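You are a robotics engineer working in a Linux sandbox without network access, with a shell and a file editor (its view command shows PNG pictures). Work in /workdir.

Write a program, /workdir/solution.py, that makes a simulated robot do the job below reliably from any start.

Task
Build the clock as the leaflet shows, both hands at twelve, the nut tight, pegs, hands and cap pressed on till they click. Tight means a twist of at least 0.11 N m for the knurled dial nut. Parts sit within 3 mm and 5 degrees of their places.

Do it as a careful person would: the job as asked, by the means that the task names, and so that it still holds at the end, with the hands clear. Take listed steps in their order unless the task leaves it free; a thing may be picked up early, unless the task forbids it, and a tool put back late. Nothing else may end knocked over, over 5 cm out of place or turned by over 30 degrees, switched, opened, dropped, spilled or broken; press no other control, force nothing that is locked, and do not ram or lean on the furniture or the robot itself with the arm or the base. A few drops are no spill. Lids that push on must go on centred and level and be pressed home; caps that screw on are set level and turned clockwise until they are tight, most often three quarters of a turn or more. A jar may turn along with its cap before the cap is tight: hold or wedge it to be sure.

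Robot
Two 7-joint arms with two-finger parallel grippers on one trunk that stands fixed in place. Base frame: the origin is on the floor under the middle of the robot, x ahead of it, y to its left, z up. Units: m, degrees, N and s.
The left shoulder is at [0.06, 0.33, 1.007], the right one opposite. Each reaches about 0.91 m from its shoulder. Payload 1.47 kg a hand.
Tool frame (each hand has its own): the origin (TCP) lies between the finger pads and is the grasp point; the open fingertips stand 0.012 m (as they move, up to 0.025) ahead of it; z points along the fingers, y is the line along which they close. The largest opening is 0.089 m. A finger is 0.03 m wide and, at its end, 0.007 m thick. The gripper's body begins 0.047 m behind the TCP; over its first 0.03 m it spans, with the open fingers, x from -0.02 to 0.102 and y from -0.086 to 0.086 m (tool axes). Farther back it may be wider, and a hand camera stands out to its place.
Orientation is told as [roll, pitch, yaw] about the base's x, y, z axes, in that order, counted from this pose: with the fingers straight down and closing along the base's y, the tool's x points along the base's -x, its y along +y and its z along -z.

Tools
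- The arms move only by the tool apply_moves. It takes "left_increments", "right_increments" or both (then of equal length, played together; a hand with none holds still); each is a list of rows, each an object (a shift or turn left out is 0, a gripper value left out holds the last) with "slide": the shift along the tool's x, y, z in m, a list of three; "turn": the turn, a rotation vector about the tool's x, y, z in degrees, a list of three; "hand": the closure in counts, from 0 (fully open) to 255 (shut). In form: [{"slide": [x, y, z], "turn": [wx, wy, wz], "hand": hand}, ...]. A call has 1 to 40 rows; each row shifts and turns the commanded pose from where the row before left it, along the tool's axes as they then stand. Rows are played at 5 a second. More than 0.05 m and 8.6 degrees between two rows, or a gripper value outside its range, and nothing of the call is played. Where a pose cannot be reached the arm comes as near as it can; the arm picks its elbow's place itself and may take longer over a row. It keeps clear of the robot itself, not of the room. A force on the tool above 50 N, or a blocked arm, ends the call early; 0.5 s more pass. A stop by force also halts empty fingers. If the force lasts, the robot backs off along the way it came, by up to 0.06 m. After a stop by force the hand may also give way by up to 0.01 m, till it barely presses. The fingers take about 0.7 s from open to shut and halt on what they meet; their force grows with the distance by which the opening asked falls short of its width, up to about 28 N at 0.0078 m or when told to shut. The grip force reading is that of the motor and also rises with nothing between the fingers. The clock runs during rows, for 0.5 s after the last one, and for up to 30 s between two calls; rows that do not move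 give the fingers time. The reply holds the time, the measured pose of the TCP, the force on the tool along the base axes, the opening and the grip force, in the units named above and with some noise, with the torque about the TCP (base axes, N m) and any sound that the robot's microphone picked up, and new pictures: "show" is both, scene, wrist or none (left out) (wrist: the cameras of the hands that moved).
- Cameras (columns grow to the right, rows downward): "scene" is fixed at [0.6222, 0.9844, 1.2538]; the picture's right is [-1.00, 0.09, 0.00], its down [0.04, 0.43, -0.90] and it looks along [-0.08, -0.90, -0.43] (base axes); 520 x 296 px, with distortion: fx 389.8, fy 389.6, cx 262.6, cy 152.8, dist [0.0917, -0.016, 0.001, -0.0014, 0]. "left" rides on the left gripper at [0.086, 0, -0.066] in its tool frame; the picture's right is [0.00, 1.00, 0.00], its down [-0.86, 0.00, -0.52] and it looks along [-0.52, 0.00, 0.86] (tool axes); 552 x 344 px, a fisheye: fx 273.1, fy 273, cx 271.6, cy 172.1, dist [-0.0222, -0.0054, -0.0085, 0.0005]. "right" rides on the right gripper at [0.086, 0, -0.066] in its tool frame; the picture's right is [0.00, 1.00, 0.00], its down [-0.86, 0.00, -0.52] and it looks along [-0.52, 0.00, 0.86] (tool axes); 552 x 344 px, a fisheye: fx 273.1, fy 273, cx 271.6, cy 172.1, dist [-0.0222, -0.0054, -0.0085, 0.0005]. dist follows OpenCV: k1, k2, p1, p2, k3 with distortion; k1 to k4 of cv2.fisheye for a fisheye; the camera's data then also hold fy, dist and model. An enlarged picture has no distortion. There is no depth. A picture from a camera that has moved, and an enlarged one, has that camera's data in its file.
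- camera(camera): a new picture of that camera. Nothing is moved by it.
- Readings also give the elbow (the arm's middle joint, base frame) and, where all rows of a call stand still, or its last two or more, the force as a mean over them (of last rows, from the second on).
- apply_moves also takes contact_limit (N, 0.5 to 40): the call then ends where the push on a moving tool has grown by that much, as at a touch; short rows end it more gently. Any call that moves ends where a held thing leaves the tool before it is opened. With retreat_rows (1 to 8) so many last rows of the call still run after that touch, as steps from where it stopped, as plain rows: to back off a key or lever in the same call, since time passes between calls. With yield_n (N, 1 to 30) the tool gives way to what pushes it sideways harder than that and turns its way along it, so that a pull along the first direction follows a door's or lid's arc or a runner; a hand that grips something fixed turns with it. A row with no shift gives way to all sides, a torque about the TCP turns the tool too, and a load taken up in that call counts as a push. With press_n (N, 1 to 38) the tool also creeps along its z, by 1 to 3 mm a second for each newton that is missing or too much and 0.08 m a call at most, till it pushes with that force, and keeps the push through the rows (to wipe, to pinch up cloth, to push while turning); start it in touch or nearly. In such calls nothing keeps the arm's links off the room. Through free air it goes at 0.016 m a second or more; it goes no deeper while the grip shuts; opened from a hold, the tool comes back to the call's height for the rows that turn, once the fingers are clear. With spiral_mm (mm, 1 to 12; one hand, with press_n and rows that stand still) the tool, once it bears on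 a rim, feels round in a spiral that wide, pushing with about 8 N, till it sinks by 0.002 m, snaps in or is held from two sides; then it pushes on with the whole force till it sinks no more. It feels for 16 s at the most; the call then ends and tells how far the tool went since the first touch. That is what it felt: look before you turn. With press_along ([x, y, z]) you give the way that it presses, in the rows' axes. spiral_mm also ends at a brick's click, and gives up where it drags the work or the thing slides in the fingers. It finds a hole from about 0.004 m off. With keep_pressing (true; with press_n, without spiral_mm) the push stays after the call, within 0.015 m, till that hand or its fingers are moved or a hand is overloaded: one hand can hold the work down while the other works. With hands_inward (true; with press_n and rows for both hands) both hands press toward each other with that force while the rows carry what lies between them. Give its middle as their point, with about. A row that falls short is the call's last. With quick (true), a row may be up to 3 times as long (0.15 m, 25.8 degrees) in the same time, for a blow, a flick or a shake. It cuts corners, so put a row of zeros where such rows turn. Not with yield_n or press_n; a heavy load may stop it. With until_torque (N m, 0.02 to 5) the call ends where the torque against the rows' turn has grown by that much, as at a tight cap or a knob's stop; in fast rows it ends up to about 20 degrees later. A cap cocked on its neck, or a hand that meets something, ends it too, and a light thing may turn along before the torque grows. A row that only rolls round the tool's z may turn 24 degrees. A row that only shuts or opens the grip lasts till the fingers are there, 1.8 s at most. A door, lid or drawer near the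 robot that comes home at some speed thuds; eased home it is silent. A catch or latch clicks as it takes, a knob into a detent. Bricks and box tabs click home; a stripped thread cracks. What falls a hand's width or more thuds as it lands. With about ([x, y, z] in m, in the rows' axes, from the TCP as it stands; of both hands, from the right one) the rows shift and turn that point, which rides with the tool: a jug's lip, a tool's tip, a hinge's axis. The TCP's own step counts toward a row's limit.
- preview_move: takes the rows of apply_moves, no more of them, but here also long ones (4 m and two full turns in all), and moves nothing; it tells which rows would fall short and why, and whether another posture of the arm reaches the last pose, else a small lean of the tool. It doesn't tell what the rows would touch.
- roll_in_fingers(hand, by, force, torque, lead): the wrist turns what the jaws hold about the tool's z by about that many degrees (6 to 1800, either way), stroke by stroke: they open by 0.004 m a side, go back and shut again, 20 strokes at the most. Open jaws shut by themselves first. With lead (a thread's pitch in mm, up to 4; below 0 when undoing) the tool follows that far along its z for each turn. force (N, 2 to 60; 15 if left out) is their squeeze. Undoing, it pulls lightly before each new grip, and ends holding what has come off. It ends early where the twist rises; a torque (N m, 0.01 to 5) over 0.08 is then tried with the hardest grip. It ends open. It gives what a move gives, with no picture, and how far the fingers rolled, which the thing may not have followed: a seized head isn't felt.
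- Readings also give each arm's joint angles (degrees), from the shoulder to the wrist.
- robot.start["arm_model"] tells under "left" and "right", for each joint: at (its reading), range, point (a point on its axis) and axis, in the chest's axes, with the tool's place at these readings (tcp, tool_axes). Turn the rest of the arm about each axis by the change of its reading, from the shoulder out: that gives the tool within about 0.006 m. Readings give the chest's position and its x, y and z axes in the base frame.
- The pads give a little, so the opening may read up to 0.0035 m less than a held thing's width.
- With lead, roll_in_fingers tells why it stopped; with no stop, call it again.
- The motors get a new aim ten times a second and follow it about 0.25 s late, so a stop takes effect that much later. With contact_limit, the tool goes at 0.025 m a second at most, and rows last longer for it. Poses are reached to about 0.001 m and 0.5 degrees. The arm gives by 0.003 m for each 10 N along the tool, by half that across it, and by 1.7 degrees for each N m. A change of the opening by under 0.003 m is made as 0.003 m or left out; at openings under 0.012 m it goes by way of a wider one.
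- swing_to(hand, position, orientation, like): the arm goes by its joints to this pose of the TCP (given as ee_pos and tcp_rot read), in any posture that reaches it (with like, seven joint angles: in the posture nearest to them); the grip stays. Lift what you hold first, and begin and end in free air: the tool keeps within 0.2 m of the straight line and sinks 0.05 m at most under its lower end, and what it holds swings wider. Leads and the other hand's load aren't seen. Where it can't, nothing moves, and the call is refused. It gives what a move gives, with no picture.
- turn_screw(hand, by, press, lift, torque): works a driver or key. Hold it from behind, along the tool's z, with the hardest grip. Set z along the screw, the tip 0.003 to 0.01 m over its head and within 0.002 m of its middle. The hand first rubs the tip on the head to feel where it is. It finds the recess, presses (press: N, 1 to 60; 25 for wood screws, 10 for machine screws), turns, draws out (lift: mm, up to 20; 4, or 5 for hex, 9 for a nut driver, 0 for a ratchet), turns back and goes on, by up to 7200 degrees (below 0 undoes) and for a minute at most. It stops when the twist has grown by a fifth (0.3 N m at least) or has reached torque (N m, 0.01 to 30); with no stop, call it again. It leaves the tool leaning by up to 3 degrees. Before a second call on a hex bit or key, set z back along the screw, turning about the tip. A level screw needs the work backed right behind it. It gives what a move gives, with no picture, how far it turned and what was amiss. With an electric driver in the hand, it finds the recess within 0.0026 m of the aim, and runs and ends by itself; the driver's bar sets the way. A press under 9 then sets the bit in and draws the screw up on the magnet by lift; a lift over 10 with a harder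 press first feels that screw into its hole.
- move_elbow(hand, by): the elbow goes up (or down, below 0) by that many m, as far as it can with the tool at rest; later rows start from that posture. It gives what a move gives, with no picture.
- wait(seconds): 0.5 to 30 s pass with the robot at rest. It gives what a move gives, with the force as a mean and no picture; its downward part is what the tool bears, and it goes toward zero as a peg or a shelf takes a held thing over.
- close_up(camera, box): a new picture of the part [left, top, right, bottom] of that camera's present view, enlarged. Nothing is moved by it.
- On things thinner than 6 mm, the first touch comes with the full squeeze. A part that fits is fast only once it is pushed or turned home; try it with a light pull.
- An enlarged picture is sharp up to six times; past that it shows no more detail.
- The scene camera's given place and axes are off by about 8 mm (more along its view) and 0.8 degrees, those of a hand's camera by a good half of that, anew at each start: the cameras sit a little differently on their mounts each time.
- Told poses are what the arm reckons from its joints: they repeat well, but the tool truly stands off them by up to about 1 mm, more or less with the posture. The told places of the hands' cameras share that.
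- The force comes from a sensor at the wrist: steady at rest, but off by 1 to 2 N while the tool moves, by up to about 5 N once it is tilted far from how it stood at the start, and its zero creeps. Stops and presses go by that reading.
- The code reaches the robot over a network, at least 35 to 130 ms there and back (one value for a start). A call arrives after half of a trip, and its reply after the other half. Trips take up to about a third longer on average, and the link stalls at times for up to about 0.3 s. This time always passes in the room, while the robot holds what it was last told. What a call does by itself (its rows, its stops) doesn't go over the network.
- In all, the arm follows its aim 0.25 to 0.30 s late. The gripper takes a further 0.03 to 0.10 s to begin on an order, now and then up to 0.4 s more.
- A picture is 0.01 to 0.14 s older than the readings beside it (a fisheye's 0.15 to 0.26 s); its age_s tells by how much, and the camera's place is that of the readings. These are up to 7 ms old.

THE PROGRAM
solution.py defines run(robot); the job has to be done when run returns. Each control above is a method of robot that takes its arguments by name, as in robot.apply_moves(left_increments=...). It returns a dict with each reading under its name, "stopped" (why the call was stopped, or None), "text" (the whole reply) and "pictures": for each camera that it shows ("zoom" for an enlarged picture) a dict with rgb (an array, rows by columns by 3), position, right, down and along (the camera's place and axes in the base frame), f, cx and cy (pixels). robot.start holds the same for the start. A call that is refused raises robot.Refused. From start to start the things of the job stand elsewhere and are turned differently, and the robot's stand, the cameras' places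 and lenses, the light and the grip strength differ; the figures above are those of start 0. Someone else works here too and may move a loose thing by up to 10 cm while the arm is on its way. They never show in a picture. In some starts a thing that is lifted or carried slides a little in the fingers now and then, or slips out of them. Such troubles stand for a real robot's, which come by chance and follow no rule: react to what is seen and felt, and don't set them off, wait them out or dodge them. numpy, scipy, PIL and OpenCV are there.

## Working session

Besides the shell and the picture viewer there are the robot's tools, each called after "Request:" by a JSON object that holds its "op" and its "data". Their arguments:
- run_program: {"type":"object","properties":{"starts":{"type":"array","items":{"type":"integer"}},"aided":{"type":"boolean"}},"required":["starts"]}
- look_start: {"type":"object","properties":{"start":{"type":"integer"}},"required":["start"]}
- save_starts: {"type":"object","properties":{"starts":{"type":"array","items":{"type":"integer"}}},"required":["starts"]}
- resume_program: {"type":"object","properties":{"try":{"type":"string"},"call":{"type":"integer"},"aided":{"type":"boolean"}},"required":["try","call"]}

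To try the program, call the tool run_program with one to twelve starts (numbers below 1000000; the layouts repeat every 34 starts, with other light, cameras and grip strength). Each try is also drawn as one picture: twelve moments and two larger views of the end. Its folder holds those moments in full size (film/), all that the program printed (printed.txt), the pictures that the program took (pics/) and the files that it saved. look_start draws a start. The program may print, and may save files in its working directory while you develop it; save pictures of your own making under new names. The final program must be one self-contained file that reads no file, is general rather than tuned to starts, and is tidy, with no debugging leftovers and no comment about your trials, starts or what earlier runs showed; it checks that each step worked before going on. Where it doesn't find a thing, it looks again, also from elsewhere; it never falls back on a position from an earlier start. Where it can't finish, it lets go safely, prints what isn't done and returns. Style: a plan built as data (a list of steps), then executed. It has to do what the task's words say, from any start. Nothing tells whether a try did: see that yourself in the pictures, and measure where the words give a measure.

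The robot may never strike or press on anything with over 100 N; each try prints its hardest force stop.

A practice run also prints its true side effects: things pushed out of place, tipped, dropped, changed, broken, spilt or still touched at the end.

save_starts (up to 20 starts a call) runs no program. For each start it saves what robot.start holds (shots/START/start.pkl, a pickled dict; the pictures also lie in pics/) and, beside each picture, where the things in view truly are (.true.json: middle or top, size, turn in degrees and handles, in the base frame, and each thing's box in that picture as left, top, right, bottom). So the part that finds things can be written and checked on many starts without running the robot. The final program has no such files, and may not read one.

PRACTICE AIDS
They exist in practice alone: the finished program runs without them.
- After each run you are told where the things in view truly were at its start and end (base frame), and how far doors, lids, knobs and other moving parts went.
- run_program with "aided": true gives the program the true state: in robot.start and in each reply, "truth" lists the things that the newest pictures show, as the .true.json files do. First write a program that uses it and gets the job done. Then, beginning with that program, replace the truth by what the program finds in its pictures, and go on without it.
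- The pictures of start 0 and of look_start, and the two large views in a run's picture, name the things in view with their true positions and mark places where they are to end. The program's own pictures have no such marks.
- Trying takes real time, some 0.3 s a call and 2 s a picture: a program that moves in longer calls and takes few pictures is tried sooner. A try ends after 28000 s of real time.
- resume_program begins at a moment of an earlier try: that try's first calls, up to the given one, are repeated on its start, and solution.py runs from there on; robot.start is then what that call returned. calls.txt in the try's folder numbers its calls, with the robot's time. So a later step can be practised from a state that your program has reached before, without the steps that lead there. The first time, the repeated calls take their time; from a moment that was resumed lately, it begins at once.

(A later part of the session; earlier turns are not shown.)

```bash
cd /workdir && ls && wc -l src/* && ls runs 2>/dev/null | tail -5; cat dev/st.sh; cat dev/final.py
```

```text
dev
pics
runs
shots
solution.py
src
start0
v
   610 src/a_core.py
   159 src/b_calib.py
   414 src/c_parts.py
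   153 src/d_grips.py
   506 src/e_bench.py
   614 src/f_steps.py
  2456 total
060_start141
060_start142
060_start143
060_start144
060_start145
#!/bin/bash
# st.sh run/start step : that step's log
awk -v a="===== $2 " 'index($0,"=====")>0{p=0} index($0,a){p=1} p' /workdir/runs/${1/\//_start}/log.txt | grep -v "  spot\|SAVED\|clock left\|clock right\|REFUSED" | sed 's/ [0-9]*s\]/]/' | cut -c1-${W:-110}
"""final.py [out]: the final solution, without the development lines; lints it a little"""
import glob, re, ast, sys, os, builtins
os.chdir('/workdir')
lines = ''.join(open(f).read() for f in sorted(glob.glob('src/*.py'))).split('\n')
text = '\n'.join(l for l in lines if not re.match(r'\s*(log|show|trace)\(', l))
tree = ast.parse(text)
for n, l in enumerate(text.split('\n'), 1):
    if len(l) > 120: print('long', n, len(l), l.strip()[:70])
names = [n for n in ast.walk(tree) if isinstance(n, ast.Name)]
loaded = {n.id for n in names if isinstance(n.ctx, ast.Load)} | {n.attr for n in ast.walk(tree) if isinstance(n, ast.Attribute) and isinstance(n.ctx, ast.Load)}
for f in ast.walk(tree):
    if isinstance(f, (ast.FunctionDef, ast.ClassDef)) and f.name not in loaded and not f.name.startswith('__') and f.name != 'run': print('unused def', f.name)
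    if isinstance(f, ast.FunctionDef):
        ns = [n for n in ast.walk(f) if isinstance(n, ast.Name)]
        un = ({n.id for n in ns if isinstance(n.ctx, ast.Store)} | {a.arg for a in f.args.args}) - {n.id for n in ns if isinstance(n.ctx, ast.Load)} - {'_', 'self'}
        if un: print('unused in', f.name, f.lineno, un)
    if isinstance(f, ast.Attribute) and isinstance(f.ctx, ast.Store) and f.attr not in loaded: print('unused attr', f.attr, f.lineno)
    if isinstance(f, (ast.Import, ast.ImportFrom)):
        for a in f.names:
            if (a.asname or a.name) not in loaded: print('unused import', a.name)
stored = {n.id for n in names if isinstance(n.ctx, ast.Store)}
print('never read', sorted(stored - loaded - {'_'}))
known = stored | {f.name for f in ast.walk(tree) if isinstance(f, (ast.FunctionDef, ast.ClassDef))} | {a.arg for a in ast.walk(tree) if isinstance(a, ast.arg)} | {a.asname or a.name for a in ast.walk(tree) if isinstance(a, ast.alias)} | set(dir(builtins)) | {h.name for h in ast.walk(tree) if isinstance(h, ast.ExceptHandler)}
print('undefined', {n.id for n in names} - known)
out = sys.argv[1] if len(sys.argv) > 1 else 'solution.py'
open(out, 'w').write(text); print(out, len(text.split('\n')), 'lines')
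```

```bash
cd /workdir && cat src/f_steps.py
```

```text
# ---------------------------------------------------------------- the steps

class Step:
    """One step of the leaflet: a part is put in its place, seen to sit there, and made fast."""

    kind, seat = None, 0.0         # the kind of part, and the height of its underside in the clock
    travel = 0.0                   # how much higher it may sit until it is made fast
    lows, tilts = (1.2, 3.0, 4.5), (32, 42, 22, 52)

    def __init__(self, bench):
        self.bench, self.arm = bench, bench.right
        self.part = self.kind and self.kind(bench.mm)

    def attempt(self, again):
        if not (again and self.part and self.sits()):
            self.place()
            if not self.sits():
                raise Trouble("the part does not sit in its place")
        self.bench.left.grip = self.bench.right.grip = None
        self.fasten()

    def place(self):
        raise NotImplementedError

    def fasten(self):
        pass

    def give_up(self):
        """Puts down what is still held."""
        for arm in self.bench.arms:
            if arm.grip:
                self.bench.lay_down(arm, *self.bench.free_room(arm))

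    def home(self, arm):
        """The part's pose in the finished clock."""
        return self.bench.on_clock(arm, self.seat)

    def goal(self, arm, grip, home):
        return grip.tool(home) if self.part.keyed else grip.upright(home.p, arm.bearing(home.p))

    def can_place(self, arm, grip):
        goal = self.goal(arm, grip, self.home(arm))
        return arm.reaches(goal + [0.004, 0, -0.01]) and arm.reaches(goal + [0.004, 0, 0.07])

    def stances(self, arm, pose):
        """How high on the part the pads' corners may stand (mm), and how the tool may lean."""
        return self.lows, self.tilts

    def grips(self, arm, pose):
        """The grips with which this arm can take the part from its pose into the clock."""
        if not is_level(pose):
            return []
        heading = heading_of(pose.R[:, 0]) if self.part.keyed else arm.bearing(pose.p)
        return [grip for grip in upright_grips(self.part, pose, heading, *self.stances(arm, pose))
                if self.can_place(arm, grip)]

    def take(self):
        self.arm = self.bench.take(self.part, self.grips)
        return self.arm

    def is_seen(self, part, lifts=(0.0,)):
        """Looks whether the part is in its place, or higher by one of the lifts."""
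        self.bench.sight_clock(self.arm)
        home = self.home(self.arm)
        view = self.arm.view(home.p, part.extent + 0.01)
        pose, quality = max((part.fit([view], home + lift * part.mm * UP, (1, 1, 3, 0, 0, 4)) for lift in lifts),
                            key=lambda fit: fit[1])
        log('sits', pstr(home.inverse() @ pose), round(quality, 2), round(part.likeness([view], pose), 1))
        show(view, [part.solid(pose)], 'sits')
        self.turned = home.turn_to(pose)[2]
        return self.looks_right(view, pose, quality) and apart(pose.p, home.p) < 2.5 * MM

    def looks_right(self, view, pose, quality):
        return quality > 0.4

    def sits(self):
        return self.is_seen(self.part, {0.0, self.travel / 2, self.travel})


class FindCase(Step):
    """The case stays where it stands; it serves to calibrate the cameras."""

    def place(self):
        for arm in (self.bench.left, self.bench.right):
            self.bench.calibrate_arm(arm)

    def sits(self):
        return np.linalg.norm(self.bench.left.clock.p - self.bench.right.clock.p) < 4 * MM


class SurveyPegs(Step):
    """A look over the pegs tells where their tray is, and the shades of their paints in this light."""

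    def place(self):
        bench, self.shades = self.bench, {"orange": [], "teal": []}
        for shift in [(-0.06, -0.28), (-0.06, -0.36), (-0.06, -0.18), (0.03, -0.3)]:
            spot = bench.middle + [*shift, 0]
            arm, view = bench.overview(spot)
            show(view, [], 'over')
            for colour, shades in self.shades.items():
                peg = Peg(bench.mm, colour)
                poses = sorted((pose for _, pose in bench.spot(arm, view, peg, spot)),
                               key=lambda pose: -peg.likeness([view], pose))
                shades += [view.shade_at(pose(circle(3, peg.height / 2) * bench.mm)) for pose in poses[:3]]
            if self.sits():
                for arm in bench.arms:
                    arm.shades.update({colour: tuple(np.median(shades, axis=0))
                                       for colour, shades in self.shades.items()})
                log('shades', {colour: np.round(shades, 2).tolist() for colour, shades in self.shades.items()})
                return

    def sits(self):
        return min(len(shades) for shades in self.shades.values()) >= 5


class ClearRoundCase(Step):
    """Small parts that lie where the dial will overhang are moved to a free place."""

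    def strays(self):
        bench = self.bench
        arm, view = bench.overview(bench.right.clock.p + [0, -0.1, 0])
        return [(part, pose.p) for part in (Peg(bench.mm, "teal"), Peg(bench.mm, "orange"), Cap(bench.mm))
                for doubts, pose in bench.spot(arm, view, part, bench.right.clock.p + [0, -0.1, 0])
                if doubts < 1 and 72 < apart(pose.p, arm.clock.p) / bench.mm < DIAL_RADIUS + 24]

    def place(self):
        bench, self.moved = self.bench, self.strays()
        for part, spot in self.moved:
            found = bench.inspect(bench.right, part, spot)
            if found:
                bench.relocate(bench.right, part, *found)

    def sits(self):
        return not (self.moved and self.strays())


class FitMovement(Step):
    kind, seat = Movement, POCKET_FLOOR

    def grips(self, arm, pose):
        width, heading = self.part.width * self.part.mm, heading_of(pose.R[:, 0])
        grips = [Grip(self.part, pose, pinch(pose.p + low * MM * UP, heading, tilt, width, back * MM),
                      width, 10 * MM, abs(tilt - 30) / 100 + (low - 7.5) / 5)
                 for tilt, back in ((12, 13), (20, 10), (28, 7.5), (34, 7.5), (40, 7.5)) for low in (7.5, 9.5)]
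        return [grip for grip in grips if self.can_place(arm, grip)]

    def draw_out(self, arm, shaft, pose):
        """Draws the movement by its shaft from under the dial to the nearest free place."""
        bench, width = self.bench, shaft.width * shaft.mm
        chart, room = bench.free_room(arm)
        worth = (np.minimum(room, 0.034) + np.minimum(bench.beyond_dial(chart.grid), 0.062)
                 - 0.1 * apart(chart.grid, pose.p))
        way = (chart.grid.reshape(-1, 3)[np.argmax(worth)] - pose.p) * [1, 1, 0]
        log('draw out', mm3(way))
        tool = pinch(pose.p + 41 * shaft.mm * UP, arm.bearing(pose.p), 30, width)
        bench.pick(arm, Grip(shaft, pose, tool, width, 10 * MM), 8 * MM)
        arm.shift(way, step=4 * MM, contact_limit=4)
        arm.lower(arm.pose + -0.016 * UP)
        bench.laid[shaft.name] = arm.pose(arm.grip.held.p)
        bench.release(arm)

    def uncover(self):
        """Sees to it that the movement does not lie under the rim of the waiting dial."""
        bench, shaft, arm = self.bench, Shaft(self.bench.mm), self.bench.find_dial()
        view, clear, before = arm.view(bench.dial.p, 0.18), 45 * bench.mm, bench.dial.p + [-0.11, -0.04, 0]
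        if any(doubts < 1 and bench.beyond_dial(pose.p) > clear
               for doubts, pose in bench.spot(*bench.overview(before), self.part, before)):
            return
        chart = Chart(view, Pose(bench.on_table(arm, bench.dial.p, 30)), 0.16, 0.5 * MM)
        spots = blobs(chart, view.tint("yellow"), 1.5 * MM, 0.15, 0.008)
        for spot in [spot for spot in spots if MM < bench.beyond_dial(spot) < clear][:5]:
            found = bench.inspect(bench.use(arm), shaft, spot)
            if found:
                return self.draw_out(arm, shaft, found[0])

    def place(self):
        if not self.bench.left.grip:
            self.uncover()
        bench, arm = self.bench, self.take()
        bench.travel(arm, arm.grip.tool(self.home(arm)) + arm.clock.R @ [-0.03, 0, 0.06])
        if not bench.see_clock(arm, arm.view(bench.on_clock(arm, CASE_TOP).p, 0.11)):
            raise Trouble("the case is not where it was")
        bench.look_in_hand(arm, self.part, (2, 2, 0.3, 0.3, 1, 1))
        goal = arm.grip.tool(self.home(arm))
        bench.travel(arm, goal + 0.035 * UP, rest=0)
        if arm.lower(goal + 0.015 * UP, 4, 4 * MM) > 2 * MM:
            raise Trouble("the case is not where it was")
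        bench.feel_in(arm, goal + -2 * MM * UP, 0.016, 4.5 * MM, 1.2 * MM)
        bench.release(arm)
        bench.landmark = self.part, self.seat


class Threaded(Step):
    """A part that goes over the shaft."""

    rest, slack = 0.0, 0.0         # how far above its seat it is let down to, and how much higher it may stick

    def over_shaft(self):
        """Brings the part over the shaft's tip; returns the tool's pose with the part at home."""
        bench, arm = self.bench, self.take()
        above = (SHAFT_TIP + 8 - self.seat) * bench.mm * UP
        goal = self.goal(arm, arm.grip, self.home(arm))
        bench.travel(arm, goal + (above + 0.03 * np.cross(goal.R[:, 1], UP) + 0.011 * self.part.keyed * goal.R[:, 1]))
        foot = bench.find_shaft(arm)
        self.look_in_hand(arm)
        goal = self.goal(arm, arm.grip, self.home(arm) + (foot - arm.clock.p))
        arm.move(goal + above, step=0.015)
        return goal

    def look_in_hand(self, arm):
        self.bench.look_in_hand(arm, self.part, (2, 2, 0.3, 0.5, 2, 3))

    def thread(self):
        goal, mm = self.over_shaft(), self.bench.mm
        start = (SHAFT_TIP + 2.5 - self.seat - self.rest) * mm
        return self.bench.feel_in(self.arm, goal + self.rest * mm * UP, start, self.slack * mm, 0.8 * MM)

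    def place(self):
        self.thread()
        self.bench.release(self.arm, 9 * MM)


class FitWasher(Threaded):
    def stances(self, arm, pose):
        """Off its pin, a washer is held only if the pads' corners touch the floor just beyond its middle."""
        if self.bench.is_on_pin(arm, pose):
            return self.lows, self.tilts
        return (-1.5,), (52, 60, 42), -1.8 * MM


class FitRubberWasher(FitWasher):
    kind, seat, rest, slack, travel = RubberWasher, MOVEMENT_TOP, 9.0, 9.0, 14.0
    lows, tilts = (-2.5,), (45, 52)

    def look_in_hand(self, arm):
        pass

    def looks_right(self, view, pose, quality):
        """It may hang askew on the thread."""
        return quality > 0.4 or self.part.convinces([view], pose)

    def fasten(self):
        """Rubber clings to the thread, so the fingers, astride the shaft, slide it down."""
        bench, opening = self.bench, 13.5 * MM
        arm = self.arm = bench.arm_for(self.arm.clock.p)
        top = bench.on_clock(arm, self.seat + self.part.height).p
        for tilt in range(0, 40, 2):
            goal = pinch(top, arm.bearing(top), tilt, opening, back=(15 if tilt == 0 else 6) * MM)
            if arm.reaches(goal + -3 * MM * UP):
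                break
        bench.travel(arm, goal + 0.05 * UP, opening=opening)
        arm.settle(goal + 0.042 * UP, 0.5 * MM, 3)
        arm.lower(goal + -1.5 * MM * UP, 4, 2.5 * MM)
        log('ram', tilt, mm3(arm.pose.p - goal.p))
        arm.rise(0.06)
        if not self.is_seen(self.part):
            raise Trouble("the rubber washer is not down")


class FitDial(Step):
    """The left hand takes the dial by its near rim; the right hand's camera guides it over the shaft."""

    kind, seat = Dial, CASE_TOP

    def at_rim(self, rim, heading, lever, lifted, pitch, opening, gap=0.0):
        """The tool's pose, pitched down, with its lower finger under the rim; the dial is lifted about a pivot."""
        R, way = lean(heading, 90 - pitch) @ spin(UP, -90), level(heading)
        edge = rim + lever * (way - spin(np.cross(UP, way), lifted) @ way)
        across = spin(np.cross(UP, way), pitch) @ UP
        return Pose(edge + (opening / 2 - gap) * across + (0.016 - tip_reach(opening)) * R[:, 2], R)

    def lift(self, arm):
        bench, thickness = self.bench, self.part.thickness * self.bench.mm
        bench.find_dial()
        heading = heading_of(bench.dial.R[:, 0])
        pose = Pose(bench.on_table(arm, bench.dial.p, self.part.rests[0]), spin(UP, heading))
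        rim, lever = pose.p - DIAL_RADIUS * bench.mm * level(heading), (DIAL_RADIUS + 35) * bench.mm
        first = self.at_rim(rim, heading, lever, 0, 35, 0.026, 0.004)
        before = first + -0.03 * level(heading)
        bench.travel(bench.use(arm), before + 0.03 * UP, opening=0.026)
        if arm.move(before, first, step=4 * MM, contact_limit=4)["stopped"]:
            arm.shift(-0.03 * level(heading), step=0.01)
            raise Trouble("something is in the way of the dial")
        angles = [(16 * share, 35 - 19 * share) for share in np.linspace(0, 1, 13)]
        slants = np.radians([pitch - lifted for lifted, pitch in angles])
        openings = 0.004 + (0.016 * np.sin(slants) + thickness) / np.cos(slants)
        rows = arm.rows([self.at_rim(rim, heading, lever, *angle, opening)
                         for angle, opening in zip(angles, openings)], 0.05, 8)
        for row, opening in list(zip(rows, openings))[::4]:
            row["hand"] = arm.counts(opening)
        arm.play(rows)
        arm.move(self.at_rim(rim, heading, lever, 16, 16, thickness), opening=0, rest=4)
        log('dial grip', 'w %.1f' % (arm.opening * 1000), arm.force, arm.joints)
        pivot = rim + lever * level(heading)
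        arm.grip = Grip(self.part, pose.turned(np.cross(UP, level(heading)), 16, pivot), arm.pose, thickness, 0)
        arm.shift(0.06 * UP, step=8 * MM)
        bench.check_hold(arm)

    def watch(self, arm, eye):
        """Corrects the dial's pose in the fingers by the other hand's camera."""
        view = eye.view(self.bench.on_clock(eye, 40).p, 0.125)
        seen = self.part.fit_holes(view, arm.pose @ arm.grip.held)
        log('watch', pstr((arm.pose @ arm.grip.held).inverse() @ seen))
        show(view, [self.part.solid(seen)], 'watch')
        arm.grip.held = arm.pose.inverse() @ seen

    def place(self):
        bench, arm, eye = self.bench, self.bench.left, self.bench.right
        if not arm.grip:
            self.lift(arm)
        bench.sight_clock(eye)
        middle = bench.on_clock(eye, 35).p
        bench.look_from(eye, middle, 0.28, 45, 8, turn=75 - eye.bearing(middle))
        eye.jaws(0)
        if not bench.see_clock(eye, eye.view(middle, 0.125)):
            raise Trouble("the case is not where it was")
        goal = lambda height: arm.grip.tool(bench.on_clock(eye, height) @ Pose(R=spin([0, 1, 0], 10)))
        arm.move(goal(95), goal(70), step=0.025, rest=3)
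        log('dial over', arm.joints)
        for _ in range(2):
            self.watch(arm, eye)
            arm.settle(goal(62), 0.3 * MM, 5)
        bench.feel_in(arm, goal(48), 14 * bench.mm, 2 * MM, 1.5 * MM)
        self.watch(arm, eye)
        bench.feel_in(arm, goal(35.5), 12.5 * bench.mm, 2 * MM, 0.7 * MM)
        view = eye.view(middle, 0.125)
        log('hanger %.2f' % hanger_shown(view, eye.clock, bench.mm))
        show(view, [], 'hanger')
        if hanger_shown(view, eye.clock, bench.mm) < 0.15:
            raise Trouble("the case is not where it was")
        bench.face, bench.landmark, bench.dial = DIAL_TOP, (Sleeve(bench.mm), 0.0), None
        self.ease_down(arm, 10, 160 * bench.mm)

    def ease_down(self, arm, slope, lever):
        """The fingers open and sink from under the rim of the sloping dial, whose far side bears already."""
        heading = heading_of(arm.pose.R[:, 2])
        rim = arm.pose.p - self.at_rim(np.zeros(3), heading, lever, slope, slope, arm.grip.width).p
        arm.grip = None
        for lifted, pitch, opening in ((9.5, 12, 0.010), (7, 22, 0.022), (3, 30, 0.036), (-1, 35, 0.044)):
            arm.move(self.at_rim(rim, heading, lever, lifted, pitch, opening), opening=opening, step=3 * MM, sweep=2)
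        back = arm.pose + -0.04 * level(heading)
        arm.move(back, back + 0.1 * UP, step=0.01)

    def sits(self):
        bench, eye = self.bench, self.bench.right
        if bench.face != DIAL_TOP:
            return False
        view = bench.sight_clock(eye)
        off = self.home(eye).inverse() @ self.part.fit_holes(view, self.home(eye))
        log('sits', pstr(off))
        return np.linalg.norm(off.p) < 3 * MM and np.linalg.norm(Pose().turn_to(off)) < 2

    def give_up(self):
        arm = self.bench.left
        if arm.grip:
            self.bench.park(arm)
            arm.lower(arm.grip.tool(arm.grip.source), 3, 3 * MM)
            self.ease_down(arm, 16, (DIAL_RADIUS + 35) * self.bench.mm)


class Pressed(Step):
    """A part that is pushed home till it clicks: in the grip first, and then with the fingertips."""

    astride, clicked = 0.0, False

    def press_in_grip(self, height):
        arm, arm.clicked = self.arm, False
        point, arm.grip = arm.grip.held.p, None
        arm.press(26, height + 2 * MM, point)
        self.bench.release(arm)
        self.clicked = arm.clicked

    def fasten(self):
        if not self.clicked:
            arm = self.arm = self.bench.arm_for(self.home(self.arm).p)
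            arm.clicked, top = False, self.home(arm).p + self.part.height * self.bench.mm * UP
            height = self.bench.push_home(arm, top, self.astride, self.travel * self.bench.mm)
            self.clicked = arm.clicked or -3 * MM < height < -1.0 * MM
            if not (self.clicked and self.sits()):
                raise Trouble(f"the {self.part.name} has not clicked")


class FitPeg(Pressed):
    lows, tilts, travel = (2.0,), (25, 35, 45, 55), Peg.stem

    def __init__(self, bench, colour, hour):
        super().__init__(bench)
        self.part, self.hour = Peg(bench.mm, colour), hour

    def home(self, arm):
        return Pose(self.bench.hole(arm, self.hour))

    def tilt_for(self, arm):
        """The least lean with which an arm reaches the hole; None if it does not."""
        home, width = self.home(arm), self.part.width * self.part.mm
        return next((tilt for tilt in range(30, 61, 5) if self.can_place(
            arm, Grip(self.part, home, pinch(home.p, arm.bearing(home.p), tilt, width), width, 0))), None)

    def grips(self, arm, pose):
        if abs(pose.R[2, 2]) < 0.15 and self.tilt_for(self.bench.other(arm)):
            return stem_grips(self.part, pose)
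        return super().grips(arm, pose)

    def place(self):
        bench, arm, stem = self.bench, self.take(), Peg.stem * self.bench.mm
        if arm.grip.width < Peg.radius * bench.mm:
            arm = self.arm = bench.hand_over(arm, self.tilt_for(bench.other(arm)))
        hole = self.home(arm).p
        bench.travel(arm, self.goal(arm, arm.grip, Pose(hole)) + (0.033 * UP - 0.02 * level(arm.bearing(hole))))
        view = arm.view(hole, 0.03)
        holes = dark_holes(Chart(view, Pose(hole), 0.01, 0.15 * MM), 2.9 * bench.mm)
        log('hole', mm3(holes - hole))
        show(view, [], 'hole')
        if not len(holes):
            raise Trouble(f"the hole at {self.hour} is not where it was")
        bench.look_in_hand(arm, Crown(self.part), (2, 2, 0.3, 1, 1, 0))
        goal = self.goal(arm, arm.grip, Pose(holes[0]))
        beside = goal + 5.5 * MM * unit((arm.clock.p - hole) * [1, 1, 0])
        arm.move(beside + (stem + 6 * MM) * UP, step=0.01)
        face = arm.lower(beside)
        log('face %.1f' % ((face - stem) * 1000))
        arm.rise(2 * MM)
        self.press_in_grip(bench.feel_in(arm, goal, face + 2 * MM, face - 0.9 * MM, 2 * MM))

    def fasten(self):
        super().fasten()
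        self.bench.pegs[self.hour] = self.part.colour
        self.bench.laid.pop(self.part.name, None)


class FitBrassWasher(FitWasher):
    kind, seat, rest, slack = BrassWasher, DIAL_TOP, 4.6, 2.5
    lows, tilts = (-3.0,), (35, 45, 52)

    def sits(self):
        return self.is_seen(Gleam(self.part))


class FitNut(Threaded):
    kind, seat, rest, slack = Nut, 29.0, 1.0, 5.5
    twist = 0.13                   # N m, to be read at least
    missing = False                # from above the washer looks like the nut; the fingers tell them apart

    def place(self):
        self.missing = False
        super().place()

    def sits(self):
        return not self.missing and self.is_seen(Gleam(self.part))

    def at_nut(self, arm, turn, tilt):
        """The tool's pose with the TCP on the shaft and the fingertips on the dial beside the nut."""
        foot = self.bench.on_clock(arm, DIAL_TOP).p
        pose = Pose(foot, lean(arm.bearing(foot) + turn, tilt))
        return pose + (foot[2] - lowest(pose, finger_boxes(self.part.width * self.part.mm))) * UP

    def turn(self, arm, angles, **options):
        """Turns clockwise about the shaft, pushing down so that the case stays put."""
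        down = -arm.pose.R.T @ UP
        return arm.play([{"turn": (angle * down).tolist()} for angle in angles],
                        press_n=7, press_along=down.tolist(), **options)

    @staticmethod
    def idle_twist(arm):
        """What the wrist reads with nothing to turn."""
        readings = []
        for _ in range(6):
            arm.pause()
            readings.append(arm.moment[2])
        return np.mean(readings)

    def try_twist(self, arm, idle):
        """Turns on in small steps until the pads slip; returns the twist that the nut took."""
        twists = []
        for _ in range(14):
            self.turn(arm, (2.5, 0, 0, 0), keep_pressing=True)
            twists.append(arm.moment[2] - idle)
            if len(twists) > 4 and not 0.06 < np.mean(twists[-3:]) < 0.19:
                break
        log('twists', np.round(twists, 2))
        return np.mean(twists[-min(6, len(twists) - 2):])

    def fasten(self):
        bench = self.bench
        arm = self.arm = bench.arm_for(self.arm.clock.p)
        opening = self.part.width * bench.mm + 8 * MM
        bench.sight_clock(arm)
        tilt = next((tilt for tilt in range(6, 40, 2) if arm.reaches(self.at_nut(arm, 60, tilt) + [0.004, 0, -0.008])
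                     and arm.reaches(self.at_nut(arm, -60, tilt) + [0.004, 0, -0.008])), 40)
        start, stiff = self.at_nut(arm, 60, tilt), False
        bench.travel(arm, start + 0.04 * UP, opening=opening)
        arm.settle(start + 0.02 * UP, 0.4 * MM, 3)
        face = arm.lower(start + -4 * MM * UP, 3, 2.5 * MM) - 4 * MM
        log('face %.1f' % (face * 1000))
        if face > 3 * MM:
            raise Trouble("the nut is not where it was")
        start += (face + 2 * MM) * UP
        for stroke in range(36):
            arm.settle(start, 0.35 * MM, 3)
            idle = self.idle_twist(arm) if stiff else 0.0
            arm.jaws(0)
            if arm.opening < opening - 0.012:
                self.missing = stroke == 0
                raise Trouble("the nut is not in the fingers")
            tight = stiff and self.try_twist(arm, idle) > self.twist
            stiff = not stiff and bool(self.turn(arm, [5] * 24, until_torque=0.11)["stopped"])
            log('stroke', tilt, stiff, tight, arm.moment, mm3(arm.pose.p - start.p))
            arm.pause()
            arm.jaws(opening)
            if tight:
                return arm.rise(0.05)
            arm.move(start + MM * UP, rest=0)
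        raise Trouble("the nut does not get tight")


class FitHand(Threaded, Pressed):
    astride = 7 * MM

    def place(self):
        if not self.arm.grip:                          # the case may have turned with the nut
            self.bench.sight_clock(self.arm)
        height, arm = self.thread(), self.arm
        self.look_in_hand(arm)
        hand = arm.pose @ arm.grip.held
        log('askew %.1f' % hand.turn_to(arm.clock)[2])
        if abs(hand.turn_to(arm.clock)[2]) > 1.5:
            arm.move(arm.pose.turned(UP, hand.turn_to(arm.clock)[2], hand.p), sweep=2)
        self.press_in_grip(height)

    def fasten(self):
        super().fasten()
        self.bench.landmark = self.part, self.seat
        if abs(self.turned) > 5.5:
            raise Trouble(f"the {self.part.name} does not point at twelve")


class FitHourHand(FitHand):
    kind, seat, slack, travel = HourHand, 38.0, 5.5, 7.0


class FitMinuteHand(FitHand):
    kind, seat, slack, travel = MinuteHand, 45.4, 9.0, 13.0


class FitCap(Threaded, Pressed):
    kind, seat, travel = Cap, 52.3, 7.0

    def look_in_hand(self, arm):
        self.bench.look_in_hand(arm, Crown(self.part), (2, 2, 0.3, 1, 1, 0))

    def looks_right(self, view, pose, quality):
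        """It hides the minute hand's hub."""
        return quality > 0.4 and self.part.tint_on_top(view, pose, "blue") < 0.2

    def place(self):
        goal, arm = self.over_shaft(), self.arm
        beside = goal + 4.2 * self.bench.mm * goal.R[:, 1]
        arm.settle(beside + 0.01 * UP, 0.4 * MM, 3)
        tip = arm.lower(beside)
        log('tip %.1f' % (tip * 1000))
        arm.rise(2 * MM)
        self.press_in_grip(self.bench.feel_in(arm, goal, tip + 2 * MM, tip - 1.2 * MM, 0.9 * MM))


# ---------------------------------------------------------------- the job

PLAN = [
    ("find the case", FindCase),
    ("look over the pegs", SurveyPegs),
    ("clear the table round the case", ClearRoundCase),
    ("put the movement in the case", FitMovement),
    ("put the rubber washer on the shaft", FitRubberWasher),
    ("put the dial on", FitDial),
    *[(f"press an orange peg in at {hour}", FitPeg, "orange", hour) for hour in (12, 3, 6, 9)],
    *[(f"press a teal peg in at {hour}", FitPeg, "teal", hour) for hour in (1, 2, 4, 5, 7, 8, 10, 11)],
    ("put the brass washer on the shaft", FitBrassWasher),
    ("screw the nut tight", FitNut),
    ("press the hour hand on at twelve", FitHourHand),
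    ("press the minute hand on at twelve", FitMinuteHand),
    ("press the cap on", FitCap),
]
TRIES = 12


def succeeds(robot, action, *details):
    try:
        action(*details)
        return True
    except (Trouble, robot.Refused) as trouble:
        log('TROUBLE', trouble)
        print("  trouble:", trouble)
        return False


def carry_out(robot, step):
    """Does a step, again if need be, or else lets go safely; tells whether it is done."""
    for count in range(TRIES):
        if succeeds(robot, step.attempt, count > 0):
            return True
        any(succeeds(robot, step.bench.recover) for _ in range(3))
    succeeds(robot, step.give_up)
    return False


def run(robot):
    bench, left_over = Bench(robot), []
    for name, kind, *details in PLAN:
        if left_over or not carry_out(robot, kind(bench, *details)):
            left_over.append(name)
    for arm in bench.arms:
        succeeds(robot, bench.park, arm)
    print("Not done: " + "; ".join(left_over) if left_over else "The clock is built.")
```

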